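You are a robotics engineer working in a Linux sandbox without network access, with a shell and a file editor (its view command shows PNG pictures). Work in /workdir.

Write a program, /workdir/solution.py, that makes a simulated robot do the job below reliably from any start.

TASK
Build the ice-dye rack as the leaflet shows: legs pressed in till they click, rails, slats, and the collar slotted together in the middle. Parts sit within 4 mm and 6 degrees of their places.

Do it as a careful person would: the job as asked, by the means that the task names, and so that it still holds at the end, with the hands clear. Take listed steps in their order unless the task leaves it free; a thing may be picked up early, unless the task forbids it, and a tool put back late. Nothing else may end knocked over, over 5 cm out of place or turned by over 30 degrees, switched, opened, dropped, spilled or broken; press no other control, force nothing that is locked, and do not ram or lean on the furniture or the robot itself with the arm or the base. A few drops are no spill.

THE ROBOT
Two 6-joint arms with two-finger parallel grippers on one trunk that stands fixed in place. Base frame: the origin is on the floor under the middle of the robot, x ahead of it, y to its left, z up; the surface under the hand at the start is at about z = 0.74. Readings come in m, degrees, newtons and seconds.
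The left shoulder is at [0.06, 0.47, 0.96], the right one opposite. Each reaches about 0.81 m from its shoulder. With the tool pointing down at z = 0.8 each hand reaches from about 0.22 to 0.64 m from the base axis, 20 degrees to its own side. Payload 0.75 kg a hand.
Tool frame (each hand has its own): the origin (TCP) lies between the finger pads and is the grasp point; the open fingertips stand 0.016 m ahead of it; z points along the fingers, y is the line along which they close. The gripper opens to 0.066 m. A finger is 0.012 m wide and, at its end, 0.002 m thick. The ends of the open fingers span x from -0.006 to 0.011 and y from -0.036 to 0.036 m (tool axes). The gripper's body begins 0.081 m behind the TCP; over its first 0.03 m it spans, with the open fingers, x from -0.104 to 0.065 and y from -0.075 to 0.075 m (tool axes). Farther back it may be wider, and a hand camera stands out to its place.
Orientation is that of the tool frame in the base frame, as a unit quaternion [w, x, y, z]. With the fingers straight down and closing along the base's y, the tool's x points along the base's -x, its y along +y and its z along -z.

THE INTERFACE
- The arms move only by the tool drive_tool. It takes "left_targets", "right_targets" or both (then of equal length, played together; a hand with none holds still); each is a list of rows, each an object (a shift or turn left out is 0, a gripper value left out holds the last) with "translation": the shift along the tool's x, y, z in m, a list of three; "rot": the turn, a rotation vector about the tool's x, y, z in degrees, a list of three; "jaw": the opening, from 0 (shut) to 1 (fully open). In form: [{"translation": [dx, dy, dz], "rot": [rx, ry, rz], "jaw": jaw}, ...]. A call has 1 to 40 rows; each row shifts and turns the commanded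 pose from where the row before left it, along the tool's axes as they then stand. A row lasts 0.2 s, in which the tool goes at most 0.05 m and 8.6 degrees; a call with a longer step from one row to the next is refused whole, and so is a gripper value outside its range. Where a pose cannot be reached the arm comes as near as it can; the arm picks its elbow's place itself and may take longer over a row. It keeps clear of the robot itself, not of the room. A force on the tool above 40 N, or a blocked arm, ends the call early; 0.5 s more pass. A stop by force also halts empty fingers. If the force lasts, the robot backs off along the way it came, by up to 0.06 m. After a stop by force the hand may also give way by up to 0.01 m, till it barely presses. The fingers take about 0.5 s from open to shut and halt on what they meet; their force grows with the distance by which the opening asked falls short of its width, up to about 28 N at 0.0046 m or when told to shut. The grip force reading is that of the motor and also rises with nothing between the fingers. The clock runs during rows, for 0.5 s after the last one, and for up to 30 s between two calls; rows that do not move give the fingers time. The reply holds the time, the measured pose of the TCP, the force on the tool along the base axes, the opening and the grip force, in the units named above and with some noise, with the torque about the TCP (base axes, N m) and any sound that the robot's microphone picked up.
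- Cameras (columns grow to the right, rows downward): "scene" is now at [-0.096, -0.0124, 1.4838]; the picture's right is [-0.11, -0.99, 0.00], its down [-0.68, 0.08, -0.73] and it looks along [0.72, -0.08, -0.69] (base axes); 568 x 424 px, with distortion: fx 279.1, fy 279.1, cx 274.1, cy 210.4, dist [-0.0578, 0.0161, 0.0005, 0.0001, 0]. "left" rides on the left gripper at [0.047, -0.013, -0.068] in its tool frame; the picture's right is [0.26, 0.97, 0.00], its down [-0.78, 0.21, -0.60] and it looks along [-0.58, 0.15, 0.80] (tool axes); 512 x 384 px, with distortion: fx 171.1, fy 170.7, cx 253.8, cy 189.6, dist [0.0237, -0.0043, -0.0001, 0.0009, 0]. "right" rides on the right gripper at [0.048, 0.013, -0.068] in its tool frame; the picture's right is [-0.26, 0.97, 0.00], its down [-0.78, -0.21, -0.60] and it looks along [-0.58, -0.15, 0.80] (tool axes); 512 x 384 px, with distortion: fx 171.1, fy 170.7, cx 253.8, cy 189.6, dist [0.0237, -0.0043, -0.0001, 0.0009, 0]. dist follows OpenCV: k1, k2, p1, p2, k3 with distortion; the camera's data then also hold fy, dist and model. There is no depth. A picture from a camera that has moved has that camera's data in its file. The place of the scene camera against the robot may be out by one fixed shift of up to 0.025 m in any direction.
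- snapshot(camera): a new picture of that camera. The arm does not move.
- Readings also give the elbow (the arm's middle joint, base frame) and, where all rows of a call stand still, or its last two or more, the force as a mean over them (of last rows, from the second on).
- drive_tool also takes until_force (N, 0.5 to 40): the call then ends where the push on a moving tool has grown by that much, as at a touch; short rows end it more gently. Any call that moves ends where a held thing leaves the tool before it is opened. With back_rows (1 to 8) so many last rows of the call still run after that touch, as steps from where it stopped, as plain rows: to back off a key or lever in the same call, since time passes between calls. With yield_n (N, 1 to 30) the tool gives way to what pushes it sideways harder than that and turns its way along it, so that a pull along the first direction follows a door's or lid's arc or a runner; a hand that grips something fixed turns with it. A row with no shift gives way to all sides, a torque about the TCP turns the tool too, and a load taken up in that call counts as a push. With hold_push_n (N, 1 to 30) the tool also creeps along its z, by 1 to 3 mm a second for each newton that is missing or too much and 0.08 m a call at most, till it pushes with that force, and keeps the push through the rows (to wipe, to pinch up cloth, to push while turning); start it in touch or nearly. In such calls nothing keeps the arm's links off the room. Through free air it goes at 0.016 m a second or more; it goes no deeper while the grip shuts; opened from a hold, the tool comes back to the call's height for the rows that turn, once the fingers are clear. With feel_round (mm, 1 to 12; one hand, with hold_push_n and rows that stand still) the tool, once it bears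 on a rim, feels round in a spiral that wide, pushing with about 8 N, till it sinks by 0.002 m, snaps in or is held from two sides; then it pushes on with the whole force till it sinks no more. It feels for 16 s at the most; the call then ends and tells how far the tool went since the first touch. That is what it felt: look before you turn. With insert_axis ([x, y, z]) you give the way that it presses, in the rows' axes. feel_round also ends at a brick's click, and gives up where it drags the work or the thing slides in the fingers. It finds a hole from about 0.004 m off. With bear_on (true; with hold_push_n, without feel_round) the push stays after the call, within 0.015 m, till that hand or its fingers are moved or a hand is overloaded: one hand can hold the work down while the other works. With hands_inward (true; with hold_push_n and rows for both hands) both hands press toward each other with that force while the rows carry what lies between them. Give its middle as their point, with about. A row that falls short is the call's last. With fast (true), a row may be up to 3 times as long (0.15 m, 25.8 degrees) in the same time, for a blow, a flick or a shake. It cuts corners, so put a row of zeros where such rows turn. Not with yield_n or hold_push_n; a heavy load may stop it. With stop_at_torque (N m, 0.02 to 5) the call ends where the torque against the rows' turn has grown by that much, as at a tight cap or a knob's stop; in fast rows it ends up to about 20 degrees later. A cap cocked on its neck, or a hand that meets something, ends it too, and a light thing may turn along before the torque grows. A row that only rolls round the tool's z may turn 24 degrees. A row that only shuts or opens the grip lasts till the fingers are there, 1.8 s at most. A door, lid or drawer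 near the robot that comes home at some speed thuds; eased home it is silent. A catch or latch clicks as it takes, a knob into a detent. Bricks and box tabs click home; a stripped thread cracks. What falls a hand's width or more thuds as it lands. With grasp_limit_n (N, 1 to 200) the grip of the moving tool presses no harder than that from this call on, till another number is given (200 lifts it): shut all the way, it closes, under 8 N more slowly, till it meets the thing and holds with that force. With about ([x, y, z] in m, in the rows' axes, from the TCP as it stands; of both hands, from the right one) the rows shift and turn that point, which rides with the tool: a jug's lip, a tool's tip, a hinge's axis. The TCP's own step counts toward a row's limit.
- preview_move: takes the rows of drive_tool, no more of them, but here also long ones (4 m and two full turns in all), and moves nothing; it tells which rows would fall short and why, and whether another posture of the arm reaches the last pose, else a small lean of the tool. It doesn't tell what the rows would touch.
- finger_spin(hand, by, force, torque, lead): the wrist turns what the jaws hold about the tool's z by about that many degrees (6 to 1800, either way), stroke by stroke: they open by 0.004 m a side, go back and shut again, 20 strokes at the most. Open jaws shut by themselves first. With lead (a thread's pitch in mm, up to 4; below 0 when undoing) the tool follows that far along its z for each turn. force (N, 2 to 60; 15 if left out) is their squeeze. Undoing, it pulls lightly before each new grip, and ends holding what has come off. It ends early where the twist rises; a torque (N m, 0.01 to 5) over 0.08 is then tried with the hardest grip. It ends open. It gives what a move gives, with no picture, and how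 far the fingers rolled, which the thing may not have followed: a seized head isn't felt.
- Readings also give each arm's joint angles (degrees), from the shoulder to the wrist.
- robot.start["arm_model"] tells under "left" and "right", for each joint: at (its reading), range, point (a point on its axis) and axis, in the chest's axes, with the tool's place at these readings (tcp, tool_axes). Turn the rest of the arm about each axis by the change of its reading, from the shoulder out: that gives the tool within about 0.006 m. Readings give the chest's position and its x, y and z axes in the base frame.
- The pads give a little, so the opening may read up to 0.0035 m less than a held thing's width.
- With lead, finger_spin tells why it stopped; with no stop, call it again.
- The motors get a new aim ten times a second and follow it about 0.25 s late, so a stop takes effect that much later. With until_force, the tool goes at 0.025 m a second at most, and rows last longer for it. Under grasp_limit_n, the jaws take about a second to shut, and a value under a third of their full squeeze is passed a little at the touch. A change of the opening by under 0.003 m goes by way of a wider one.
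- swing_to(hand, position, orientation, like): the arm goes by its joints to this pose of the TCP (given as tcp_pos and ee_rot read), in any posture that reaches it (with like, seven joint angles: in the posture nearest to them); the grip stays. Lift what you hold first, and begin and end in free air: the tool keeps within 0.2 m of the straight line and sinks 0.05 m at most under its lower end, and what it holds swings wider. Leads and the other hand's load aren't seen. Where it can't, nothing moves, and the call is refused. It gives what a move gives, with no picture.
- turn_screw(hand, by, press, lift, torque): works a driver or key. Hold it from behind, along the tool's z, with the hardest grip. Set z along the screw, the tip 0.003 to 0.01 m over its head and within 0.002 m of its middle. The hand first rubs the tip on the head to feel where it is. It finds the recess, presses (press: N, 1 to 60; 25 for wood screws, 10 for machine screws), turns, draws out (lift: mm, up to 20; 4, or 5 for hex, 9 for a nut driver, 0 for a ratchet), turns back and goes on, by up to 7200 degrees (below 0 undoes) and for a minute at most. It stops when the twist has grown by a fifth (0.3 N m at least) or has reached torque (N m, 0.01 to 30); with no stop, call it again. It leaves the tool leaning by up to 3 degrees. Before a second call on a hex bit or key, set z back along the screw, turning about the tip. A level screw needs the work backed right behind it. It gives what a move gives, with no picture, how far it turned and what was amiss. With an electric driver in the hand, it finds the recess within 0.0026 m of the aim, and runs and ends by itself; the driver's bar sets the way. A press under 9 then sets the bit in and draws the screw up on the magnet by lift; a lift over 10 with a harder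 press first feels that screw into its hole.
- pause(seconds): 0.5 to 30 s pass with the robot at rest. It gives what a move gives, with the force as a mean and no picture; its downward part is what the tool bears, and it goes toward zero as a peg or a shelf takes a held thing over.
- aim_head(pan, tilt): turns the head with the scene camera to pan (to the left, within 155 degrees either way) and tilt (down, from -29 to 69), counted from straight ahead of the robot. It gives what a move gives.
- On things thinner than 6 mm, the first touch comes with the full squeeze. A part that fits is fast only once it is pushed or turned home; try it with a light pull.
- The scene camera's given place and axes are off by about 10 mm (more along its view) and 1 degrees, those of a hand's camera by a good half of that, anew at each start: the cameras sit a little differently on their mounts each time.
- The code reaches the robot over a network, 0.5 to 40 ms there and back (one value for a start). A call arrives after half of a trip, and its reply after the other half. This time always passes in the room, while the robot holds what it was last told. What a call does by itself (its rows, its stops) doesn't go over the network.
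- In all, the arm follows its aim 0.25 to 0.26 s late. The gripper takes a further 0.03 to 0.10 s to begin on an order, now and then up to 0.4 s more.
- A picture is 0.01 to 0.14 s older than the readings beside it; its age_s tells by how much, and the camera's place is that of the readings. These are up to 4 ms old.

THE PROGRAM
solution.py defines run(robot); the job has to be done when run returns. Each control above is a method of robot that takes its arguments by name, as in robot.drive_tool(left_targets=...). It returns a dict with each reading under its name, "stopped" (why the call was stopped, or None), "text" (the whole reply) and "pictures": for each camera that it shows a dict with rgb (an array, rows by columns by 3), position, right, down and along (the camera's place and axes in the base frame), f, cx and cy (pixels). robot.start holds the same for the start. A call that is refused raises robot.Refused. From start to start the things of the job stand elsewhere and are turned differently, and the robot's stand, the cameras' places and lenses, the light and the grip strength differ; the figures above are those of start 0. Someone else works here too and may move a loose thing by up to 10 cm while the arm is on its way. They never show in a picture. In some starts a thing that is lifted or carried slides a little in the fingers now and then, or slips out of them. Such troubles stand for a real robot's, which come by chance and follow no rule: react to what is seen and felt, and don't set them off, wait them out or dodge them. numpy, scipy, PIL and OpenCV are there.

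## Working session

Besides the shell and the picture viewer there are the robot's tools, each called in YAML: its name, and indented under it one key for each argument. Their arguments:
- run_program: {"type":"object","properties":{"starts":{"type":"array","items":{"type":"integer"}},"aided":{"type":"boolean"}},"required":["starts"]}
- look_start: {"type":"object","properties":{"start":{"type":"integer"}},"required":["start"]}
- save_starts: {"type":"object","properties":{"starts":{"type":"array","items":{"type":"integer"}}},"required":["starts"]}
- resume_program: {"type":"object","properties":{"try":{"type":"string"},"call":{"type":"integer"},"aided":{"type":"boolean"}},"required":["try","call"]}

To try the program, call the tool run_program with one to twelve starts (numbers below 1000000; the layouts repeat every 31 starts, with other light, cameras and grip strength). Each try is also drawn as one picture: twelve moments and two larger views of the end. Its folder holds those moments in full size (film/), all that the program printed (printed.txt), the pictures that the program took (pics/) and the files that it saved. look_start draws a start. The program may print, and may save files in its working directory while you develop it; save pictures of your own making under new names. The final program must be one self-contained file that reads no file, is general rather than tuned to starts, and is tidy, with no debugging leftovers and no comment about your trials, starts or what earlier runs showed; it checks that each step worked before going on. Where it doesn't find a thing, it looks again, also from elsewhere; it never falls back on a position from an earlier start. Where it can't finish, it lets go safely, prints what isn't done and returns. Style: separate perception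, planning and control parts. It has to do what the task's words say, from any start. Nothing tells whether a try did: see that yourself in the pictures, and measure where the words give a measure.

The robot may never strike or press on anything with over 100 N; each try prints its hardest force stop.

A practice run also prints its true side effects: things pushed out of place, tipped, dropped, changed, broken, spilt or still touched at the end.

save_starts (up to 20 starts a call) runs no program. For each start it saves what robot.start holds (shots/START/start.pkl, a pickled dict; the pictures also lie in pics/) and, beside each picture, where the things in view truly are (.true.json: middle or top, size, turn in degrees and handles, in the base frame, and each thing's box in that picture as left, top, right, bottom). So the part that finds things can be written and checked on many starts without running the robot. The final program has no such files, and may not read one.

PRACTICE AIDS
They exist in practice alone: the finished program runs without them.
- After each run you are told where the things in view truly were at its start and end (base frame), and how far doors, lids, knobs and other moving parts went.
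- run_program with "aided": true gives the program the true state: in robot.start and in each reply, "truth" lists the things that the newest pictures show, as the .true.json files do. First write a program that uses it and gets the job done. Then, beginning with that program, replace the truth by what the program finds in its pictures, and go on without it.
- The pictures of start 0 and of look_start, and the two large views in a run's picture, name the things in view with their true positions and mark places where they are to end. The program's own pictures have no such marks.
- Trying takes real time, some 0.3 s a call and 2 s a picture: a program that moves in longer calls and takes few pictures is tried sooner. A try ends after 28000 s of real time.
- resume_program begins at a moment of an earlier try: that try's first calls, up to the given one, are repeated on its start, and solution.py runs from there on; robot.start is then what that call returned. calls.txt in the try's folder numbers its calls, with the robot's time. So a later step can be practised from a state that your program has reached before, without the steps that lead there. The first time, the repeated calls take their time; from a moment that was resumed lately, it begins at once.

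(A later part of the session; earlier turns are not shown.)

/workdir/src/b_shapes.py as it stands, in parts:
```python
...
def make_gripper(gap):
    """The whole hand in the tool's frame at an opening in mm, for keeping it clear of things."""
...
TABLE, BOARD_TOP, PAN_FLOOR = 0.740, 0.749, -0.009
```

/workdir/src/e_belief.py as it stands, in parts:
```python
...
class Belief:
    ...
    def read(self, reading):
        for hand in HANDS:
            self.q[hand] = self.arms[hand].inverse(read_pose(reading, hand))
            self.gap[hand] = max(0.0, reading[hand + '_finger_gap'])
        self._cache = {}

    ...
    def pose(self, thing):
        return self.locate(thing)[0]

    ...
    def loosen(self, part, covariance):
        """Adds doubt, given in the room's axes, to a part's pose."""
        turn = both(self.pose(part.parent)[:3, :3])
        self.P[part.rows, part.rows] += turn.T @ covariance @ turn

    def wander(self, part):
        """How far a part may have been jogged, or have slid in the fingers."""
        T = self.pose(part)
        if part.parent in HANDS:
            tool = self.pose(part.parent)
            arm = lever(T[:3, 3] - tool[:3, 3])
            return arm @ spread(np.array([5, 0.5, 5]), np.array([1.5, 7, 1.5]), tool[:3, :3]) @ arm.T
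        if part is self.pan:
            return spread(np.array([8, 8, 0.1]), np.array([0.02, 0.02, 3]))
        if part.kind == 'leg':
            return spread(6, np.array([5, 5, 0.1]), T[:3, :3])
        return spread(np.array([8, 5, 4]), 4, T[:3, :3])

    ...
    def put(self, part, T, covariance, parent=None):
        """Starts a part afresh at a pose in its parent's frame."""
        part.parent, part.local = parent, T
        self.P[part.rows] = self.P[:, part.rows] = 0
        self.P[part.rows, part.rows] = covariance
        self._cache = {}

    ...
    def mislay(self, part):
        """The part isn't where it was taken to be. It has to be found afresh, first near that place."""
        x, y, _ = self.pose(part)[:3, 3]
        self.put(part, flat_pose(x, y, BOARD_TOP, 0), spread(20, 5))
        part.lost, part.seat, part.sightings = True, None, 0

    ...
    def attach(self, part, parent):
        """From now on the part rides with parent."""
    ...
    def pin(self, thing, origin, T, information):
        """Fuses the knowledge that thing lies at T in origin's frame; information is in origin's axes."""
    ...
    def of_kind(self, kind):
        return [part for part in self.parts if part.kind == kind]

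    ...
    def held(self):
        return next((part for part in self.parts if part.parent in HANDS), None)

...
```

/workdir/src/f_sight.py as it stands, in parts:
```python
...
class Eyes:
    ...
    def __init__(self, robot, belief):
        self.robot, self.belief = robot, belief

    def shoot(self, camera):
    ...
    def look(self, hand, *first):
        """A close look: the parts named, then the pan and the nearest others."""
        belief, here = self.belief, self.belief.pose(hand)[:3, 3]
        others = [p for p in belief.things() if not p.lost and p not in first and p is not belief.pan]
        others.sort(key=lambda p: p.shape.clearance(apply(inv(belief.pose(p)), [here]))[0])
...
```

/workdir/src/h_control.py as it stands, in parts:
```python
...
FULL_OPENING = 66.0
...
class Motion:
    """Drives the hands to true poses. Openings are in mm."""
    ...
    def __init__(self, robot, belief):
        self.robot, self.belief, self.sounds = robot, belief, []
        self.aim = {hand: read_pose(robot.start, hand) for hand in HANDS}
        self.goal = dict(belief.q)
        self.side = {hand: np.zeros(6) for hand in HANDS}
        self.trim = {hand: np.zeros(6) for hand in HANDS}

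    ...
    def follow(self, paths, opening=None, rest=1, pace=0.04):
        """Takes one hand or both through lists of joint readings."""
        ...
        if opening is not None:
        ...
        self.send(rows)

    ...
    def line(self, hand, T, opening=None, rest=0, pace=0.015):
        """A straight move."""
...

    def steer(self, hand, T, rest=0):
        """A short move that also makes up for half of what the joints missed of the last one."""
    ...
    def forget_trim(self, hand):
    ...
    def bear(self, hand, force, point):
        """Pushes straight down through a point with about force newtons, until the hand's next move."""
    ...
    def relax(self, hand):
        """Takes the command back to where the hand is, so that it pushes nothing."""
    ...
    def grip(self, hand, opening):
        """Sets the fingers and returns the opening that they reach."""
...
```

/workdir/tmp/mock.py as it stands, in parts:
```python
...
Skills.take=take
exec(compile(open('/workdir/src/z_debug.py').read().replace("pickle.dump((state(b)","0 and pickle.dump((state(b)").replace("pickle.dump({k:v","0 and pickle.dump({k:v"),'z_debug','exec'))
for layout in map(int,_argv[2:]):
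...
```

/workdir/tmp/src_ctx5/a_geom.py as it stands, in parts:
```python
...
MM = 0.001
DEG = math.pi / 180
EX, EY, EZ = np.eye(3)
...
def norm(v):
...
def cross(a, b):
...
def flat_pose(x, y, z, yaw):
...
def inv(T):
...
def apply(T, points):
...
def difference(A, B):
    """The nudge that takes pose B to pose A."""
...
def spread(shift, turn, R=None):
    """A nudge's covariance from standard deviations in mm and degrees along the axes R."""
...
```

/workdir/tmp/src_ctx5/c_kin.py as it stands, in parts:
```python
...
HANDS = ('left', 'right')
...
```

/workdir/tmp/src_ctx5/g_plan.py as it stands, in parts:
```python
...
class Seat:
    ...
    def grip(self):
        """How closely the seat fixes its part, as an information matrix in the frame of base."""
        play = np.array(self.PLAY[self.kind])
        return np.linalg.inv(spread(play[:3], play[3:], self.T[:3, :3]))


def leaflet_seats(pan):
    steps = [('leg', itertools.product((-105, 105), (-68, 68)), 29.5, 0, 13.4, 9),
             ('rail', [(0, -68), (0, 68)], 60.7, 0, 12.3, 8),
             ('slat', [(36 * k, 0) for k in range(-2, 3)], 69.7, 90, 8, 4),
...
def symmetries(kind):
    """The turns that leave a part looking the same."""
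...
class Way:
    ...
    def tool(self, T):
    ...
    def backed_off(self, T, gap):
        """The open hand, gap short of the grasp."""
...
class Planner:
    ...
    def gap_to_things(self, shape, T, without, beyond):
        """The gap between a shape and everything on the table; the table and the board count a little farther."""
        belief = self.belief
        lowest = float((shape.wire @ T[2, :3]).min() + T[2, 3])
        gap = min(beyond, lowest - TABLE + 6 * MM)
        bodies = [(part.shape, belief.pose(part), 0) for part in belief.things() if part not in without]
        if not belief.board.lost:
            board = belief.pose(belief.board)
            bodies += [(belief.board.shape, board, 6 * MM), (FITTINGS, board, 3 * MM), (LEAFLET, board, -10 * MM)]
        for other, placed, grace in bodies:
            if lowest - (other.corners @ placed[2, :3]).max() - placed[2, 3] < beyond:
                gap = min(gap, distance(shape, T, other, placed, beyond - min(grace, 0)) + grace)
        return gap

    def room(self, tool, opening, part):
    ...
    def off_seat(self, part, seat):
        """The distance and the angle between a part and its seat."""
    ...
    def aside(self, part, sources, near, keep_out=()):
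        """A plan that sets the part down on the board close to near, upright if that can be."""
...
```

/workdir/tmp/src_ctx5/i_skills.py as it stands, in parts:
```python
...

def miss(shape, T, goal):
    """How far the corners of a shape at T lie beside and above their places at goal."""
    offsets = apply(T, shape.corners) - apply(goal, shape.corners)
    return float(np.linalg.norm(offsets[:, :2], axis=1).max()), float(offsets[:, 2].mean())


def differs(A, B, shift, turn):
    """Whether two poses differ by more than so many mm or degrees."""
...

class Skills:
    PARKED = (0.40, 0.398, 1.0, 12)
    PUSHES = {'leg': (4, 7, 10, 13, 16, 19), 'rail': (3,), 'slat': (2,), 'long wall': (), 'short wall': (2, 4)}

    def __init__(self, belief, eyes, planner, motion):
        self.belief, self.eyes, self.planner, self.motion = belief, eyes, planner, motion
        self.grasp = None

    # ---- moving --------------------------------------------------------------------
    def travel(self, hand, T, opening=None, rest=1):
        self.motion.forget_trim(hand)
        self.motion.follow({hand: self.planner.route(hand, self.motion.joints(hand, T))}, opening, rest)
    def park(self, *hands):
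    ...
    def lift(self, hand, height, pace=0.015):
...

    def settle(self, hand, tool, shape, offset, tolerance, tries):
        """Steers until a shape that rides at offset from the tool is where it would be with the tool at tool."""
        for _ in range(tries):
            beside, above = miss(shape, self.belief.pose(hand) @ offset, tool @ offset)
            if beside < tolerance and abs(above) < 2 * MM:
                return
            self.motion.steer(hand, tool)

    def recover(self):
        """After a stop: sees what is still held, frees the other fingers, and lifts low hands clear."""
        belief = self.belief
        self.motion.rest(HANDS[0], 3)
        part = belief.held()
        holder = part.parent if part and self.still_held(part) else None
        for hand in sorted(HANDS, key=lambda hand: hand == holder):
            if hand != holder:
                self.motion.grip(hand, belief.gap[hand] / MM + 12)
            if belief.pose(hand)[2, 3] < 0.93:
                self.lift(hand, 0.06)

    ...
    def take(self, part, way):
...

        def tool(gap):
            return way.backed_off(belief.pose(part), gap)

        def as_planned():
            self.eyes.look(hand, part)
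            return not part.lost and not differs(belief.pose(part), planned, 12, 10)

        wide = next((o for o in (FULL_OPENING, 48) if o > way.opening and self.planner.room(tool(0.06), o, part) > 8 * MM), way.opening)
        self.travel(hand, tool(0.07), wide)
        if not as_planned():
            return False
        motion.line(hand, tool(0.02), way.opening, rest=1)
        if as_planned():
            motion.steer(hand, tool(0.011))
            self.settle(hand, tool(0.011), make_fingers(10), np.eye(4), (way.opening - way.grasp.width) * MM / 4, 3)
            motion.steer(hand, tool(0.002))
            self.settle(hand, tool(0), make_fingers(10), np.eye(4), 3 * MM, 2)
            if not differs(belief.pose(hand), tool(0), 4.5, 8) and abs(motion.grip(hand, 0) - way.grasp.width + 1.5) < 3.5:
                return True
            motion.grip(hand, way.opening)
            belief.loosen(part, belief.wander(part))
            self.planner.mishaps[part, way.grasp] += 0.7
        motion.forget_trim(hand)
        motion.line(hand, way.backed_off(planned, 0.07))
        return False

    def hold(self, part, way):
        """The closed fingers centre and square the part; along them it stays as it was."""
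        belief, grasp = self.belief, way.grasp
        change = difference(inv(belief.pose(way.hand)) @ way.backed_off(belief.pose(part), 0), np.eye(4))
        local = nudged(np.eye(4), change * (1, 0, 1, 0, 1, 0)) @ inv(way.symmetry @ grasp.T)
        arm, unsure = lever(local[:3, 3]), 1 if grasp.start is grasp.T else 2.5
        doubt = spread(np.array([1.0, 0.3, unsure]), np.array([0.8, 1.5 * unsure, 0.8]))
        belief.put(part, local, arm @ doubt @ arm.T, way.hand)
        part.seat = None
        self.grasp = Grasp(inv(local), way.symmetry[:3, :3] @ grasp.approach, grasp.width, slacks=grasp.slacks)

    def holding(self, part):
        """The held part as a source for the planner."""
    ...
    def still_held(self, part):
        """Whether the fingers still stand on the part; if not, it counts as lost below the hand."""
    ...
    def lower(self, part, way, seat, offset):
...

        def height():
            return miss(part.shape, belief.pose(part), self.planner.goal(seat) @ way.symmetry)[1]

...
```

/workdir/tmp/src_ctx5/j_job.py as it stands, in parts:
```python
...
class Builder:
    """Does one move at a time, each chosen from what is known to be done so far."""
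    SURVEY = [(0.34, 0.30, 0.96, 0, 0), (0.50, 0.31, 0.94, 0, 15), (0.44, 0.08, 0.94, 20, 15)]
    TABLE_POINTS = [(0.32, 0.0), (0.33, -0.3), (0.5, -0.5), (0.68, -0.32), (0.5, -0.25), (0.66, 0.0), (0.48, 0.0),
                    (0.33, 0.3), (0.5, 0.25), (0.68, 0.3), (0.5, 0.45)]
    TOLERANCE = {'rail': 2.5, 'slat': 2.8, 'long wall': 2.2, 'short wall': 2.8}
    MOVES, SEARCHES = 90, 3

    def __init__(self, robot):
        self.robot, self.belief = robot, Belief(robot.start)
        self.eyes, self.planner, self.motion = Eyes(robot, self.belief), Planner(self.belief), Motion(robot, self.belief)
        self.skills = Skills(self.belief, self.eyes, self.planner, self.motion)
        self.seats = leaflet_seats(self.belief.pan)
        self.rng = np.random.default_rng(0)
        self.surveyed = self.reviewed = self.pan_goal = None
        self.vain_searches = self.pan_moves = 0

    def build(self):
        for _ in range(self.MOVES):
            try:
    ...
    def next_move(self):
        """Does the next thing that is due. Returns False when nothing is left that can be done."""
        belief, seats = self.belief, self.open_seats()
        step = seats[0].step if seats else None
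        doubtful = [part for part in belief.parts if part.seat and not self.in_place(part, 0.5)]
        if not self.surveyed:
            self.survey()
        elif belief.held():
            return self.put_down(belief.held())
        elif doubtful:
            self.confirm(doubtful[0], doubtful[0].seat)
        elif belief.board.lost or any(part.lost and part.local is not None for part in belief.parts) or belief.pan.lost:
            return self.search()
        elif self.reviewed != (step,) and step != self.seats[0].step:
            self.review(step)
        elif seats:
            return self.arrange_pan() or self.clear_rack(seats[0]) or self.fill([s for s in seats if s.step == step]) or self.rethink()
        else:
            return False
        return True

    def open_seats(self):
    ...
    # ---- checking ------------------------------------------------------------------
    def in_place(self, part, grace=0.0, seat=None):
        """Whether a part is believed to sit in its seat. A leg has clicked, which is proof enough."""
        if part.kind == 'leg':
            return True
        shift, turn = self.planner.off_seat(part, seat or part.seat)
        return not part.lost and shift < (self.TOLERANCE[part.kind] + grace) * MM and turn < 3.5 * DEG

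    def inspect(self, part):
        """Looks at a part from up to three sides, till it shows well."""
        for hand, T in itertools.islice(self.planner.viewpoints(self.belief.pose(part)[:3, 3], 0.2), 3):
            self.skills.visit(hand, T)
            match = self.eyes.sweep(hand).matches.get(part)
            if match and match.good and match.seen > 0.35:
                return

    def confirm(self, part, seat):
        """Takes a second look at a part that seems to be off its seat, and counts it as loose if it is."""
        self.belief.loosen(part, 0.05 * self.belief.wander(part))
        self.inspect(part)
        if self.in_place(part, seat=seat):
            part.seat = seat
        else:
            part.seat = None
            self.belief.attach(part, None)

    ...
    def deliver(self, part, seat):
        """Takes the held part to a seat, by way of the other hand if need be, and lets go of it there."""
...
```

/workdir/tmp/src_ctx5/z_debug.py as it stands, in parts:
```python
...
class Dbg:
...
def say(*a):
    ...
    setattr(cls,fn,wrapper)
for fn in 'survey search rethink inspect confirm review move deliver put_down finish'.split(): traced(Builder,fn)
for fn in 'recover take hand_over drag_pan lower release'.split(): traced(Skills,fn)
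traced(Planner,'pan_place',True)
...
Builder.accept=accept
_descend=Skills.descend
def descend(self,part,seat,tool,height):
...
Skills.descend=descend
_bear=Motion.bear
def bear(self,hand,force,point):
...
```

```bash
cd /workdir; cp -r src tmp/src_ctx6; python3 - <<'EOF'
import re
p='src/i_skills.py'; s=open(p).read()
s=s.replace('''def miss(shape, T, goal):
    """How far the corners of a shape at T lie beside and above their places at goal."""
    offsets = apply(T, shape.corners) - apply(goal, shape.corners)
    return float(np.linalg.norm(offsets[:, :2], axis=1).max()), float(offsets[:, 2].mean())


''','')
s=s.replace('''class Skills:
    PARKED = (0.40, 0.398, 1.0, 12)
    PUSHES = {'leg': (4, 7, 10, 13, 16, 19), 'rail': (3,), 'slat': (2,), 'long wall': (), 'short wall': (2, 4)}
''','''class Approach:
    """A hand's straight way to a goal. tool(level) is its pose level short of the goal; points ride with the tool.

    The soft joints are most exact in small steps that all go one way, so it never steps back.
    """

    def __init__(self, motion, hand, tool, points):
        self.motion, self.hand, self.tool, self.points = motion, hand, tool, points
        self.level = np.inf

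    def _offsets(self):
        goal = self.tool(0)
        return apply(self.motion.belief.pose(self.hand), self.points()) - apply(goal, self.points()), (self.tool(1) - goal)[:3, 3]

    def height(self):
        offsets, up = self._offsets()
        return float((offsets @ up).mean())

    def beside(self):
        offsets, up = self._offsets()
        return float(np.linalg.norm(cross(offsets, up), axis=1).max())

    def jump(self, level, opening=None):
        self.level = level
        self.motion.line(self.hand, self.tool(level), opening, rest=1)

    def creep(self, low, step=3 * MM):
        """Steps on to the level low. Returns False if something holds the hand back."""
        while self.level > low:
            self.level = max(low, min(self.level, self.height()) - step)
            self.motion.steer(self.hand, self.tool(self.level))
            if self.height() > self.level + 6 * MM:
                return False
        return True

    def settle(self, tolerance, tries=3):
        """Steers on the spot till the hand is in line."""
        for _ in range(tries):
            if self.beside() > tolerance:
                self.motion.steer(self.hand, self.tool(min(self.level, self.height())))
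        return self.beside() <= tolerance


class Skills:
    PARKED = (0.40, 0.398, 1.0, 12)
    PUSHES = {'leg': (4, 7, 10, 13, 16, 19), 'rail': (3,), 'slat': (), 'short wall': (2, 4)}
''')
a=s.index('    def settle(self, hand, tool'); b=s.index('    def recover')
s=s[:a]+s[b:]
a=s.index('        wide = next(('); b=s.index('    def hold(')
s=s[:a]+'''        wide = next((o for o in (FULL_OPENING, 48) if o > way.opening and self.planner.room(tool(0.06), o, part) > 8 * MM), way.opening)
        self.travel(hand, tool(0.07), wide)
        if not as_planned():
            return False
        approach = Approach(motion, hand, tool, lambda: [EZ * 0.012])
        approach.jump(0.026, way.opening)
        if as_planned():
            approach.creep(0.014, 6 * MM)
            approach.settle((way.opening - way.grasp.width) * MM / 5)
            approach.creep(0, 5 * MM)
            if abs(approach.height()) < 4.5 * MM and approach.beside() < 4.5 * MM:
                excess = motion.grip(hand, 0) - way.grasp.width
                if -5 < excess < 2:
                    return True
                motion.grip(hand, way.opening)
                if excess < 0 and part.parent not in HANDS:
                    belief.mislay(part)
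            belief.loosen(part, belief.wander(part))
            self.planner.mishaps[part, way.grasp] += 0.7
        motion.forget_trim(hand)
        motion.line(hand, way.backed_off(planned, 0.07))
        return False

'''+s[b:]
s=s.replace("doubt = spread(np.array([1.0, 0.3, unsure]), np.array([0.8, 1.5 * unsure, 0.8]))","doubt = spread(np.array([1.0, 0.2, unsure]), np.array([0.5, 1.5 * unsure, 0.3]))")
s=s.replace('''        belief = self.belief
        if part.parent in HANDS and belief.gap[part.parent] / MM < self.grasp.width - 5:
            x, y, _ = belief.pose(part)[:3, 3]
            belief.put(part, flat_pose(x, y, BOARD_TOP, 0), spread(20, 5))
            part.lost = True
''','''        if part.parent in HANDS and self.belief.gap[part.parent] / MM < self.grasp.width - 5:
            self.belief.mislay(part)
''')
a=s.index('        def height():')
s=s[:a]+'''        hover = tool(seat.entry + 0.045)
        self.travel(hand, hover)
        belief.loosen(part, 0.1 * belief.wander(part))
        self.eyes.look(hand, belief.pan, part)
        if not self.still_held(part) or belief.pan.lost or differs(tool(seat.entry + 0.045), hover, 25, 8):
            return False
        approach = Approach(motion, hand, tool, lambda: apply(part.local, part.shape.corners))
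        approach.jump(seat.entry + 0.018)
        if not seat.base:
            approach.creep(0, 6 * MM)
            return self.still_held(part)
        self.eyes.look(hand, belief.pan)
        motion.sounds.clear()
        with contextlib.suppress(Stopped):
            if (self.fit if seat.entry else self.stand)(part, seat, approach):
                return self.still_held(part)
        motion.relax(hand)
        self.lift(hand, seat.entry + 0.015 - approach.height(), pace=0.008)
        return False

    def stand(self, part, seat, approach):
        """Brings a part that nothing guides to just above its place; a few times over, if it comes out beside it."""
        for tolerance in np.array([0.9, 1.1, 1.3, 2.0]) * MM:
            free = approach.creep(4 * MM)
            approach.settle(tolerance, 2)
            if not free or not approach.creep(1.5 * MM) or approach.beside() < tolerance:
                break
            if tolerance < 2 * MM:
                approach.jump(0.016)
        return approach.height() < 4 * MM and approach.beside() < 2.5 * MM

    def fit(self, part, seat, approach):
        """Lets a part down till it is guided, then home, with a push where that is needed. Returns whether it is home."""
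        motion = self.motion

        def home(slack):
            return 'snap' in motion.sounds if part.kind == 'leg' else approach.height() < slack

        if approach.creep(seat.entry + 3 * MM):
            approach.settle(1.3 * MM)
            if approach.creep(seat.guided) and approach.creep(max(0, seat.guided - 6 * MM)):
                approach.jump(-2 * MM)
        for force in self.PUSHES[part.kind]:
            if home(1.2 * MM) or (force > 7 and approach.height() > seat.guided):
                break
            motion.bear(part.parent, force, self.belief.pose(part)[:3, 3])
        if home(seat.guided * 0.5 + 3 * MM):
            motion.relax(part.parent)
            return True
        return False

    def release(self, part, way, seat):
        """Lets go, draws the hand up, and looks whether the part has settled where it should."""
        belief, motion, hand = self.belief, self.motion, way.hand
        belief.attach(part, seat.base)
        belief.loosen(part, 0.1 * belief.wander(part))
        belief.loosen(belief.pan, 0.02 * belief.wander(belief.pan))
        if seat.base:
            belief.pin(part, seat.base, seat.nearest(part.local), seat.grip())
        motion.grip(hand, way.opening)
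        self.lift(hand, 0.06)
        motion.follow({hand: []}, FULL_OPENING, rest=2)
        return self.eyes.look(hand, belief.pan, part)

    def let_go(self, part):
        """The last resort for a part with no place to go: it is lowered where the hand parks, and let go of."""
        hand = part.parent
        self.park(hand)
        bodies = (part.shape, part.local), (make_gripper(66), np.eye(4))
        with contextlib.suppress(Stopped):
            for _ in range(20):
                gap = min(self.planner.gap_to_things(shape, self.belief.pose(hand) @ T, [], 0.06) for shape, T in bodies)
                if gap < 0.012:
                    break
                self.lift(hand, 0.008 - gap)
        self.motion.grip(hand, FULL_OPENING)
        self.belief.mislay(part)
        self.lift(hand, 0.08)
'''
open(p,'w').write(s)

p='src/g_plan.py'; s=open(p).read()
s=s.replace('''        return np.linalg.inv(spread(play[:3], play[3:], self.T[:3, :3]))
''','''        return np.linalg.inv(spread(play[:3], play[3:], self.T[:3, :3]))

    def nearest(self, T):
        """Of the seated poses that look alike, the one that is turned most like T."""
        return min(self.T @ symmetries(self.kind), key=lambda seated: norm(difference(seated, T)[3:]))
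''')
open(p,'w').write(s)

p='src/e_belief.py'; s=open(p).read()
s=s.replace("spread(np.array([5, 0.5, 5]), np.array([1.5, 7, 1.5]), tool[:3, :3])","spread(np.array([5, 0.2, 5]), np.array([0.6, 7, 0.4]), tool[:3, :3])")
open(p,'w').write(s)

p='src/h_control.py'; s=open(p).read()
s=s.replace("self.robot, self.belief, self.sounds = robot, belief, []","self.robot, self.belief = robot, belief\n        self.sounds, self.pops = [], []")
s=s.replace('''            self.sounds += re.findall(r'\\w+', str(reply.get('heard', '')))
''','''            heard = re.findall(r'\\w+', str(reply.get('heard', '')))
            self.sounds += heard
            if 'pop' in heard:
                self.pops.append(min((self.belief.pose(hand)[:3, 3] for hand in rows), key=lambda point: point[2]))
''')
open(p,'w').write(s)

p='src/j_job.py'; s=open(p).read()
s=s.replace("TOLERANCE = {'rail': 2.5, 'slat': 2.8, 'long wall': 2.2, 'short wall': 2.8}","TOLERANCE = {'rail': 2.5, 'slat': 2.8, 'long wall': 1.8, 'short wall': 3.0}")
s=s.replace('''        self.vain_searches = self.pan_moves = 0

''','''        self.vain_searches = self.pan_moves = 0
        self.redone = collections.Counter()

''')
s=s.replace('''        doubtful = [part for part in belief.parts if part.seat and not self.in_place(part, 0.5)]
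''','''        doubtful = [part for part in belief.parts if part.seat and not self.in_place(part, part.seat, 1.0)]
''')
s=s.replace('''            return self.put_down(belief.held())
''','''            self.put_down(belief.held())
        elif self.motion.pops:
            self.unclick(self.motion.pops.pop())
''')
a=s.index('    def in_place'); b=s.index('    def inspect')
s=s[:a]+'''    def in_place(self, part, seat, grace=0.0):
        """Whether a part is believed to sit in its seat. A leg has clicked, which is proof enough.

        The mark is well inside the 4 mm allowed; it comes nearer to them for a seat that has been done over.
        """
        if part.kind == 'leg':
            return True
        shift, turn = self.planner.off_seat(part, seat)
        allowed = min(3.6, self.TOLERANCE[part.kind] + grace + 0.4 * self.redone[seat])
        return not part.lost and shift < allowed * MM and turn < 4.5 * DEG

    def unclick(self, point):
        """A pop was heard with a hand at point: the nearest leg no longer counts as pressed in."""
        legs = [leg for leg in self.belief.of_kind('leg') if leg.seat]
        for leg in sorted(legs, key=lambda leg: norm(self.belief.pose(leg)[:3, 3] - point))[:1]:
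            leg.seat = None
            self.belief.attach(leg, None)
            self.belief.loosen(leg, self.belief.wander(leg))
            self.inspect(leg)

'''+s[b:]
s=s.replace('''        if self.in_place(part, seat=seat):
            part.seat = seat
        else:
            part.seat = None
''','''        if self.in_place(part, seat, 0.4):
            part.seat = seat
        else:
            part.seat = None
            self.redone[seat] += 1
''')
a=s.index("        belief = self.belief\n        if part.kind == 'leg' or (match")
s=s[:a]+'''        if part.kind == 'leg' or (match and match.good and self.in_place(part, seat)):
            part.seat, part.lost = seat, False
        else:
            self.confirm(part, seat)
        if not self.open_seats():
            self.reviewed = None

    def put_down(self, part):
        """Sets a held part down on a free place."""
        plan = self.planner.aside(part, self.skills.holding(part), self.belief.pose(part)[:2, 3])
        if plan.pick:
            self.deliver(part, plan.seat)
        if self.belief.held():
            self.skills.let_go(part)

    def finish(self):
        """Lets go, takes the hands clear, and says what isn't done."""
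        with contextlib.suppress(Stopped):
            if self.belief.held():
                self.put_down(self.belief.held())
            self.skills.park(*HANDS)
        undone = collections.Counter(seat.kind for seat in self.open_seats())
        print('Not done: ' + ', '.join(f'{count} x {kind}' for kind, count in undone.items()) if undone else 'The rack is built.')


def run(robot):
    builder = Builder(robot)
    with contextlib.suppress(robot.Refused):
        builder.build()
    builder.finish()
'''
open(p,'w').write(s)

p='src/z_debug.py'; s=open(p).read()
a=s.index('_descend=Skills.descend'); b=s.index('_bear=Motion.bear')
s=s[:a]+'''def _wrap_fit(fn):
    orig=getattr(Skills,fn)
    def w(self,part,seat,approach):
        r=None
        try: r=orig(self,part,seat,approach); return r
        finally: say('DESCENDED',r,'h %.1f beside %.1f'%(approach.height()*1000,approach.beside()*1000),self.motion.sounds)
    setattr(Skills,fn,w)
_wrap_fit('fit'); _wrap_fit('stand')
_next=Builder.next_move
def next_move(self):
    if Dbg.t>CAP: say('TIME CAP'); return False
    return _next(self)
Builder.next_move=next_move
CAP=950
'''+s[b:]
s=s.replace("'survey search rethink inspect confirm review move deliver put_down finish'","'survey search rethink inspect confirm review move deliver put_down unclick finish'").replace("'recover take hand_over drag_pan lower release'","'recover take hand_over drag_pan lower release let_go'")
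open(p,'w').write(s)
EOF
./mk.sh src/z_debug.py; cat tmp/mock.py | head -120; cat tmp/p1.py; cat tmp/t13.py
```

```text
# kinematic mock of the robot: exercises the job logic only.  usage: mock.py TROUBLE LAYOUT...
import sys; _argv=sys.argv; sys.argv=['x']
exec(open('/workdir/tmp/p1.py').read())
os.makedirs('/workdir/tmp/mockrun',exist_ok=True); os.chdir('/workdir/tmp/mockrun')
TROUBLE=float(_argv[1])
class Refused(Exception): pass
class FakeMatch: good=True; seen=1.0; score=0.9
class FakeView:
    def __init__(s,parts): s.matches={p:FakeMatch() for p in parts if p.local is not None and not p.lost}
class Robot:
    Refused=Refused
    def __init__(s,layout):
        s.start=pickle.load(open(f'/workdir/shots/{layout}/start.pkl','rb')); s.truth=truth_belief(layout); s.t=0; s.gap={h:0.066 for h in HANDS}
        s.rng=np.random.default_rng(layout); s.hidden=[]; s.first=True; s.snapped=set()
    def aim_head(s,**k): pass
    def snapshot(s,camera): return {'pictures':{camera:{'rgb':np.zeros((4,4,3))}}}
    def drive_tool(s,**k):
        B=Dbg.b; b=B.belief; r={'stopped':None,'text':''}; s.t+=0.5+0.2*max(map(len,k.values())); r['t']=s.t
        for key,rows in k.items():
            assert 1<=len(rows)<=40
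            h=key.split('_')[0]
            for row in rows:
                assert norm(row.get('translation',0))<=0.05 and norm(row.get('rot',0))<=8.6
                if 'jaw' in row:
                    assert 0<=row['jaw']<=1
                    s.gap[h]=row['jaw']*0.066
                    if row['jaw']==0 and s.rng.random()>TROUBLE: s.gap[h]=(s.way.grasp.width-1.5)*MM
        held=b.held()
        if held and s.rng.random()<TROUBLE/10:
            s.gap[held.parent]=0; r['stopped']='slip'
            pl=next(B.planner.free_places(held,RESTING[held.kind][s.rng.integers(len(RESTING[held.kind]))],b.pose(held)[:2,3]))[1]
            s.hidden.append((held.kind,pl.T))
        elif s.rng.random()<TROUBLE/50: r['stopped']='force'
        for h in HANDS:
            T=b.arms[h].forward(B.motion.goal[h]); x,y,z,w=Rotation.from_matrix(T[:3,:3]).as_quat()
            r[h+'_tcp_pos']=T[:3,3]; r[h+'_ee_rot']=[w,x,y,z]; r[h+'_finger_gap']=s.gap[h]; r[h+'_ft_force']=[0,0,0]
        if held and held.kind=='leg' and any(B.planner.off_seat(held,x)[0]<0.003 for x in B.seats[:4]): r['heard']='snap'
        return r
def fake_study(self,camera,data,parts,search=()):
    b,R=self.belief,self.robot
    if R.first:
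        R.first=False
        for p,t in zip(b.parts,R.truth.parts):
            if t.local is not None: b.put(p,t.local,spread(1,0.3)); p.lost=False; p.sightings=3
    for kind,T in list(R.hidden):
        if kind in search and R.rng.random()<0.6:
            p=next(p for p in b.of_kind(kind) if p.lost); b.put(p,T,spread(1,0.3)); p.lost=False; p.seat=None; R.hidden=[x for x in R.hidden if x[1] is not T]
    for p in parts[:2]:
        if p.parent is b.pan and p.kind!='leg' and R.rng.random()<TROUBLE: b.shift(p,shifted(b.pose(p),EX*0.005))
    return FakeView(parts)
Eyes.study=fake_study
_take=Skills.take
def take(self,part,way): self.motion.robot.way=way; return _take(self,part,way)
Skills.take=take
exec(compile(open('/workdir/src/z_debug.py').read().replace("pickle.dump((state(b)","0 and pickle.dump((state(b)").replace("pickle.dump({k:v","0 and pickle.dump({k:v"),'z_debug','exec'))
for layout in map(int,_argv[2:]):
    Dbg.f=open(f'debug{layout}.txt','w',buffering=1); t=time.time(); R=Robot(layout); print(layout,end=' ',flush=True); run(R); print('   sim %.0f s, cpu %.0f s'%(R.t,time.time()-t),flush=True)
# offline planner run on true layouts
exec(open('/workdir/tmp/off.py').read())
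np.set_printoptions(precision=0,suppress=True)
def truth_belief(s):
    start=pickle.load(open(f'/workdir/shots/{s}/start.pkl','rb')); b=Belief(start)
    rows=open('/workdir/tmp/table.txt').read().split('== start ')[s+1].split('\n')[1:]
    import re
    slats=[]
    for r in rows:
        m=re.match(r'\s+(.*?)\s+\[(.*?)\] yaw\s+(\S+) tilt\s+(\S+)',r)
        if not m or m[1] not in KIND: continue
        kind=KIND[m[1]]; c=np.array(eval(m[2])); yaw=float(m[3])*DEG; tilt=float(m[4])
        R=rot(EZ*(yaw+(kind=='slat' or (kind=='leg' and tilt>45))*math.pi/2))
        if kind=='leg' and tilt>45: R=R@QUARTER_Y
        elif tilt>45 and kind!='slat': R=R@QUARTER_X
        p=next(p for p in b.of_kind(kind) if p.lost); b.put(p,pose(c,R),np.zeros((6,6))); p.lost=False; p.sightings=3
        if kind=='slat' and abs(abs(yaw/DEG)-90)<0.6: slats.append(c)
    xs=[round(c[0]-0.057,3) for c in slats]; bx=min((0.45,0.5,0.55),key=lambda v:-sum(abs(x-v)<0.0015 for x in xs))
    ys=[c[1] for c in slats if abs(c[0]-0.057-bx)<0.0015]
    by=max((-0.135,-0.085,-0.035,0.015,0.065),key=lambda v:sum(any(abs(y-v-0.19-0.045*k)<0.0015 for k in range(5)) for y in ys))
    b.put(b.board,pose((bx,by,BOARD_TOP)),np.zeros((6,6))); b.board.lost=False
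    return b
def lean(w): G=w.grasp.T; return math.degrees(math.asin(np.clip(cross(w.grasp.approach,G[:3,2])@G[:3,1],-1,1)))
def show(p,k): return '%s%s%s%.1f'%(k[:2]+('~' if p.pick.grasp.start is not p.pick.grasp.T else '^' if len(p.pick.grasp.slacks)==1 else ''),p.pick.hand[0],'>H' if p.taker else '>R' if p.seat.base is None else ':',p.cost)
if __name__=='__main__' and sys.argv[0].endswith('p1.py'):
  for s in map(int,sys.argv[1:]):
    b=truth_belief(s); pl=Planner(b); seats=leaflet_seats(b.pan); t=time.time(); out=[]
    T=pl.pan_place(seats); now=b.pose(b.pan); block=pl.in_the_way(T) if T is not now else []
    out.append('board%s pan%s move%s'%(b.pose(b.board)[:2,3]*1000,now[:2,3]*1000,(T-now)[:2,3]*1000)); t1=time.time()-t
    for p in block:
        keep=[np.vstack([apply(X,b.pan.shape.corners) for X in (now,T)])]
        plan=pl.aside(p,pl.spots(p,b.pose(p)),b.pose(p)[:2,3],keep)
        if plan.pick: out.append('A'+show(plan,p.kind)); b.shift(p,plan.seat.T)
        else: out.append('A-FAIL-'+p.kind)
    if T is not now:
        plan=pl.direct(b.pan,pl.spots(b.pan,now),Seat('pan',T)); out.append('drag%.1f'%plan.cost); b.shift(b.pan,T)
    for step in range(2,7):
        open_=[x for x in seats if x.step==step]
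        for _ in range(12):
            if not open_: break
            loose=b.loose(open_[0].kind)
            if not loose: out.append('NOPART'); break
            mid=np.mean([b.pose(p)[:3,3] for p in loose],0)
            seat=max(open_,key=lambda x:norm(pl.goal(x)[:3,3]-mid))
            plan=pl.choose(loose,seat); p=plan.part; src={p:pl.spots(p) for p in loose}
            if not plan.pick: out.append('FAIL-%s%s'%(seat.kind,[(b.pose(p)[:2,3]*1000,[np.isfinite(x.bounds).sum() for x in src[p]]) for p in loose])); open_.remove(seat); continue
            out.append(show(plan,p.kind)); b.shift(p,pl.goal(plan.seat))
            if plan.seat is seat: p.seat=seat; open_.remove(seat)
    print(s,' '.join(out),'| %.0f+%.0fs'%(t1,time.time()-t-t1),flush=True)
exec(open('/workdir/tmp/off.py').read())
ims=[]
def line(b,tr):
    out,missed,false=compare(b,tr)
    return 'miss %s false %s post %s'%([m[0][:2] for m in missed],false,[(p.kind,round(a)) for p,e,a in out if abs(a)>20]),out
only=os.environ.get('ONLY')
for s in map(int,sys.argv[1:]):
    log=pickle.load(open(f'runs/010_start{s}/log.pkl','rb')); b=Belief(log[0][1])
    tr=json.load(open(glob.glob(f'shots/{s%31}/pics/*scene.true.json')[0])); tr=tr if isinstance(tr,list) else tr['things']
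    known={(t['name'],tuple(np.round(t['centre'],2))):t for t in tr}
    for e in log[1:]:
        if e[0]=='snap': known.update({(t['name'],tuple(np.round(t['centre'],2))):t for t in e[5]})
    tr=[]
    for t in known.values():
        if not any(u['name']==t['name'] and norm(np.array(u['centre'])-t['centre'])<0.012 for u in tr): tr.append(t)
    for e in log[1:]:
        if e[0]!='snap' or (only and e[1]!=only): continue
        t=time.time(); b.read(e[4]); v=View(b,e[1],e[3])
        if e[1]!='scene': v.align(); v.track([p for p in b.parts])
        for k in list(COUNTS)[e[1]!='scene':]: v.detect(k)
        txt,out=line(b,tr)
        if os.environ.get('V') or e is log[-1]: print(s,e[1],'%.1fs'%(time.time()-t),' '.join('%s%.2f'%(p.kind[:2],m.score) for p,m in v.matches.items()),'\n     ',txt)
        ims.append(overlay(v,2,(90,70,474,330)) if e[1]=='scene' else overlay(v,1.5 and 2)[::1,::1])
    print('   sight',[(p.kind[:2],p.sightings) for p in b.parts if not p.lost and p.sightings<2],'worst',[(p.kind[:2],e.round().tolist()) for p,e,a in out if norm(e)>12])
    if out: print('   off',compare.off*1000,'err',np.abs([e for p,e,a in out]).mean(0),np.abs([e for p,e,a in out]).max(0))
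grid([cv2.resize(i,None,fx=.75,fy=.75,interpolation=cv2.INTER_AREA) if i.shape[1]>800 else i for i in ims[1:7]],3 if not only else 3)
```

```bash
cd /workdir; python3 - <<'EOF'
p='src/j_job.py'; s=open(p).read()
s=s.replace("not self.in_place(part, part.seat, 1.0)]","not self.in_place(part, part.seat, 2.0)]")
s=s.replace("self.confirm(doubtful[0], doubtful[0].seat)","self.confirm(doubtful[0], doubtful[0].seat, 2.0)")
s=s.replace("def confirm(self, part, seat):","def confirm(self, part, seat, grace):").replace("if self.in_place(part, seat, 0.4):","if self.in_place(part, seat, grace):").replace("            self.confirm(part, seat)\n","            self.confirm(part, seat, 0.4)\n")
open(p,'w').write(s)
EOF
./mk.sh src/z_debug.py; head -20 tmp/off.py; (timeout 500 python3 tmp/mock.py 0 4 > tmp/m1.txt 2>&1 &  timeout 500 python3 tmp/mock.py 0.1 9 > tmp/m2.txt 2>&1; wait); tail -5 tmp/m1.txt tmp/m2.txt
```

```text
import os; os.environ['OMP_NUM_THREADS']=os.environ['OPENBLAS_NUM_THREADS']='1'
import resource; resource.setrlimit(resource.RLIMIT_DATA,(1400<<20,1400<<20))
import sys,pickle,json,time,glob
for f in sorted(glob.glob('/workdir/src/[a-w]_*.py')): exec(compile(open(f).read(),f,'exec'))
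np.set_printoptions(precision=2,suppress=True,linewidth=200)
KIND={'drip pan':'pan','notched rail':'rail','rack slat':'slat','rack leg':'leg','long collar wall':'long wall','short collar wall':'short wall'}
def draw(pic,items,flip=True,scale=2,box=None,gamma=1.0):
    im=cv2.resize((255*(pic.rgb/255)**gamma).astype(np.uint8)[:,:,::-1],None,fx=scale,fy=scale,interpolation=cv2.INTER_CUBIC).copy()
    for uv,col in items:
        for u in uv: cv2.circle(im,(int(round((u[0]+0.5)*scale*16-8)),int(round((u[1]+0.5)*scale*16-8))),10,col,-1,cv2.LINE_AA,4)
    if box: im=im[box[1]*scale:box[3]*scale,box[0]*scale:box[2]*scale]
    return im[::-1,::-1].copy() if flip else im
def grid(ims,cols,out='/workdir/tmp/a.png'):
    ims=list(ims); h=max(i.shape[0] for i in ims); w=max(i.shape[1] for i in ims)
    ims=[np.pad(i,((0,h-i.shape[0]),(0,w-i.shape[1]),(0,0))) for i in ims]
    while len(ims)%cols: ims.append(ims[0]*0)
    cv2.imwrite(out,np.vstack([np.hstack(ims[i:i+cols]) for i in range(0,len(ims),cols)]))
def overlay(v,scale=2,box=None,gamma=1.0):
    it=[]
    for p in v.belief.parts:tail: option used in invalid context -- 5
```

```bash
cd /workdir; (timeout 250 python3 tmp/d1.py 015_start10 leg 3 22 2>&1 | tail -12; timeout 100 python3 tmp/lk.py 015_start12 151 2>&1 | tail -5) ; ls runs | grep 010
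```

```text
    z0.00 score 0.62 bal 0.45 seen 0.54 size 34 inside 0.16 cred False [ 441.38 -142.42  759.92]
 seed [ 399. -294.  762.] 0
    z0.00 score 0.57 bal 0.55 seen 0.83 size 53 inside 0.21 cred False [ 429.14 -296.86  759.91]
    z0.00 score 0.44 bal 0.50 seen 0.92 size 60 inside 0.21 cred False [ 420.19 -296.35  756.99]
 seed [ 420. -291.  762.] 0
    z1.00 score 0.34 bal 0.40 seen 1.00 size 67 inside 0.15 cred False [ 408.29 -296.48  782.  ]
    z0.00 score 0.56 bal 0.53 seen 0.82 size 50 inside 0.20 cred False [ 432.11 -296.64  757.3 ]
    z0.00 score 0.44 bal 0.42 seen 0.86 size 54 inside 0.33 cred False [ 429.87 -296.36  756.72]
 seed [ 582. -249.  762.] 105
    z1.00 score 0.34 bal 0.35 seen 1.00 size 72 inside 0.19 cred False [ 572.35 -254.4   794.63]
    z0.00 score 0.31 bal 0.36 seen 1.00 size 59 inside 0.26 cred False [ 595.92 -249.63  758.78]
    z0.00 score 0.35 bal 0.39 seen 1.00 size 62 inside 0.25 cred False [ 592.94 -232.7   758.16]
151 right lo5:0.77/0.8 pa1:0.76/0.5 sh7:0.54/0.6! lo4:0.94/0.5 le20:0.85/0.4 le18:0.81/0.5 ra2:0.57/0.6!
010_start31
010_start32
010_start33
010_start36
010_start39
010_start42
010_start44
010_start49
010_start50
010_start56
010_start57
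010_start59
```

```bash
cd /workdir; cat tmp/m1.txt; cat tmp/m2.txt; (timeout 500 python3 tmp/t13.py 31 32 33 36 39 42 > tmp/r1.txt 2>&1 & timeout 500 python3 tmp/t13.py 44 49 50 56 57 59 > tmp/r2.txt 2>&1; wait); cat tmp/r1.txt tmp/r2.txt | grep -v "^[0-9]" | cut -c1-200
```

```text
4 The rack is built.
   sim 529 s, cpu 4 s
9 Not done: 1 x leg, 2 x rail, 5 x slat, 2 x long wall, 2 x short wall
   sim 173 s, cpu 2 s
      miss [] false [('leg', [0.676, -0.285, 0.756]), ('leg', [0.695, -0.412, 0.756])] post [('leg', 81)]
   sight [('bo', 1), ('sh', 1), ('sl', 1), ('le', 1), ('le', 1), ('le', 1), ('le', 1)] worst [('le', [19.0, -12.0, -20.0])]
   off [-2.06  2.77 -0.06] err [2.06 1.34 2.06] [19.39 11.56 19.71]
      miss [] false [] post []
   sight [('bo', 1), ('sh', 1), ('le', 1)] worst []
   off [ 4.99 -1.27 -0.94] err [0.43 0.65 1.05] [1.25 1.87 1.73]
      miss ['sl'] false [] post []
   sight [('bo', 1), ('le', 1), ('le', 1), ('le', 1)] worst [('le', [-12.0, 0.0, 7.0])]
   off [ 0.16 -4.81 -0.08] err [3.25 1.37 2.13] [11.7   3.79  7.75]
      miss [] false [('leg', [0.512, -0.359, 0.756])] post [('leg', 90)]
   sight [('bo', 1), ('lo', 1), ('le', 1), ('le', 1)] worst [('le', [12.0, -0.0, -24.0])]
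   off [-2.13 -1.55 -1.5 ] err [2.89 0.47 2.95] [11.88  1.4  23.57]
      miss [] false [('leg', [0.428, -0.529, 0.754])] post []
   sight [('bo', 1), ('ra', 1), ('le', 1), ('le', 1)] worst []
   off [-0.36 -0.14 -0.16] err [1.75 1.   0.76] [4.25 3.27 5.16]
      miss [] false [('leg', [0.487, -0.4, 0.757])] post []
   sight [('bo', 1), ('sh', 1), ('le', 1)] worst []
   off [ 3.83  1.18 -0.42] err [0.62 0.39 0.49] [1.81 0.99 1.68]
      miss [] false [('leg', [0.585, -0.392, 0.755])] post []
   sight [('bo', 1), ('le', 1), ('le', 1)] worst []
   off [ 0.56 -2.09  0.06] err [1.68 0.69 1.17] [3.77 2.25 6.15]
      miss [] false [('leg', [0.482, -0.408, 0.752])] post [('leg', 93)]
   sight [('bo', 1), ('le', 1)] worst [('le', [9.0, -21.0, -24.0])]
   off [-0.82 -3.67 -0.72] err [1.71 2.09 1.98] [ 9.34 20.83 23.71]
      miss [] false [('leg', [0.569, -0.526, 0.754])] post []
   sight [('bo', 1), ('sh', 1), ('le', 1), ('le', 1)] worst []
   off [ 1.32  0.79 -0.2 ] err [1.42 0.86 0.93] [5.04 4.23 7.09]
      miss [] false [] post []
   sight [('sh', 1)] worst []
   off [ 3.23 -1.66 -0.66] err [0.96 0.43 0.65] [1.82 0.94 1.46]
      miss [] false [('leg', [0.272, -0.094, 0.756])] post [('rail', 91)]
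   sight [('bo', 1), ('ra', 1), ('lo', 1), ('sh', 1), ('le', 1), ('le', 1)] worst []
   off [ 4.14 -1.96 -0.43] err [1.38 0.84 1.03] [2.96 2.32 3.45]
      miss [] false [] post []
   sight [('bo', 1), ('sh', 1), ('le', 1)] worst []
   off [ 3.03  6.09 -0.27] err [1.27 0.55 0.81] [1.96 1.   2.09]
```

```bash
cd /workdir; grep -v "steer\|look\|grip" tmp/mockrun/debug9.txt | tail -32 | cut -c1-170; mkdir -p tmp/old; sed "s#/workdir/src/#/workdir/tmp/src_ctx5/#" tmp/off.py > tmp/off_old.py; sed "s#tmp/off.py#tmp/off_old.py#" tmp/t13.py > tmp/t13_old.py; (timeout 500 python3 tmp/t13_old.py 31 32 33 36 39 42 > tmp/r1o.txt 2>&1 & timeout 500 python3 tmp/t13_old.py 44 49 50 56 57 59 > tmp/r2o.txt 2>&1; wait); cat tmp/r1o.txt tmp/r2o.txt | grep miss | cut -c1-200
```

```text
 104.2    2     bear 4 moved [0. 0. 0.] F [0 0 0]
 104.9    2     SOUND 'snap'
 104.9    2     DESCENDED True h -2.0 beside 0.0 ['snap', 'snap']
 104.9    2    < lower = True
 104.9    2    > release le18 r[site [-2.  0. 11.] lean -0 open 40 c0.0] seat(leg 105 68)
 108.0    2    < release = 
 108.0    2    ACCEPT? le18 [-0. -0. -0.] 0.0 mm 0.0 deg
 108.0    2  < move = True
 108.0    2  > move plan c0.1 le17 r[site [ 2.  0. 11.] lean 0 open 40 c0.0] -> r[site [ 2.  0. 11.] lean 0 open 40 c0.1] seat(leg -105 -68)
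 108.0    2   > take le17 r[site [ 2.  0. 11.] lean 0 open 40 c0.0]
 116.0    2   < take = True
 117.5    2   > deliver le17 seat(leg -105 -68)
 117.5    2    > lower le17 r[site [ 1.  -1.7 11. ] lean 0 open 40 c0.1] seat(leg -105 -68) [-0. -0. -0. -0. -0. -0.]
 129.2    2     SOUND 'snap'
 129.9    2     SOUND 'snap'
 129.9    2     DESCENDED True h -2.0 beside 0.0 ['snap', 'snap']
 129.9    2    < lower = True
 129.9    2    > release le17 r[site [ 1.  -1.7 11. ] lean 0 open 40 c0.1] seat(leg -105 -68)
 132.8    2    < release = 
 132.8    2    ACCEPT? le17 [ 0.  0. -0.] 0.0 mm 0.0 deg
 132.8    2  < move = True
 132.8    2  > rethink
 132.8    2   > search
 170.9    2   < search = True
 170.9    2  < rethink = True
 170.9    3  < pan_place (seat(leg 105 -68) seat(rail 0 -68) seat(rail 0 68) seat(slat -72 0) seat(slat -36 0) seat(slat 0 0) seat(slat 36 0) seat(slat 72 0) seat(long wa
 170.9    3  > rethink
 170.9    3  < rethink = False
 170.9    3  > finish
 173.0    3  END le17 seat(leg -105 -68) [ 0.  0. -0.]
 173.0    3  END le18 seat(leg 105 68) [-0. -0. -0.]
 173.0    3  END le20 seat(leg -105 68) [ 0. -0.  0.]
      miss [] false [] post [('short wall', -26)]
      miss [] false [] post [('leg', 87)]
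      miss ['sl'] false [] post []
      miss ['le'] false [] post []
      miss [] false [('leg', [0.429, -0.522, 0.754])] post []
      miss [] false [] post []
      miss [] false [] post []
      miss [] false [] post []
      miss [] false [] post []
      miss [] false [] post []
      miss [] false [] post [('rail', 179)]
      miss ['le'] false [] post [('leg', 88)]
```

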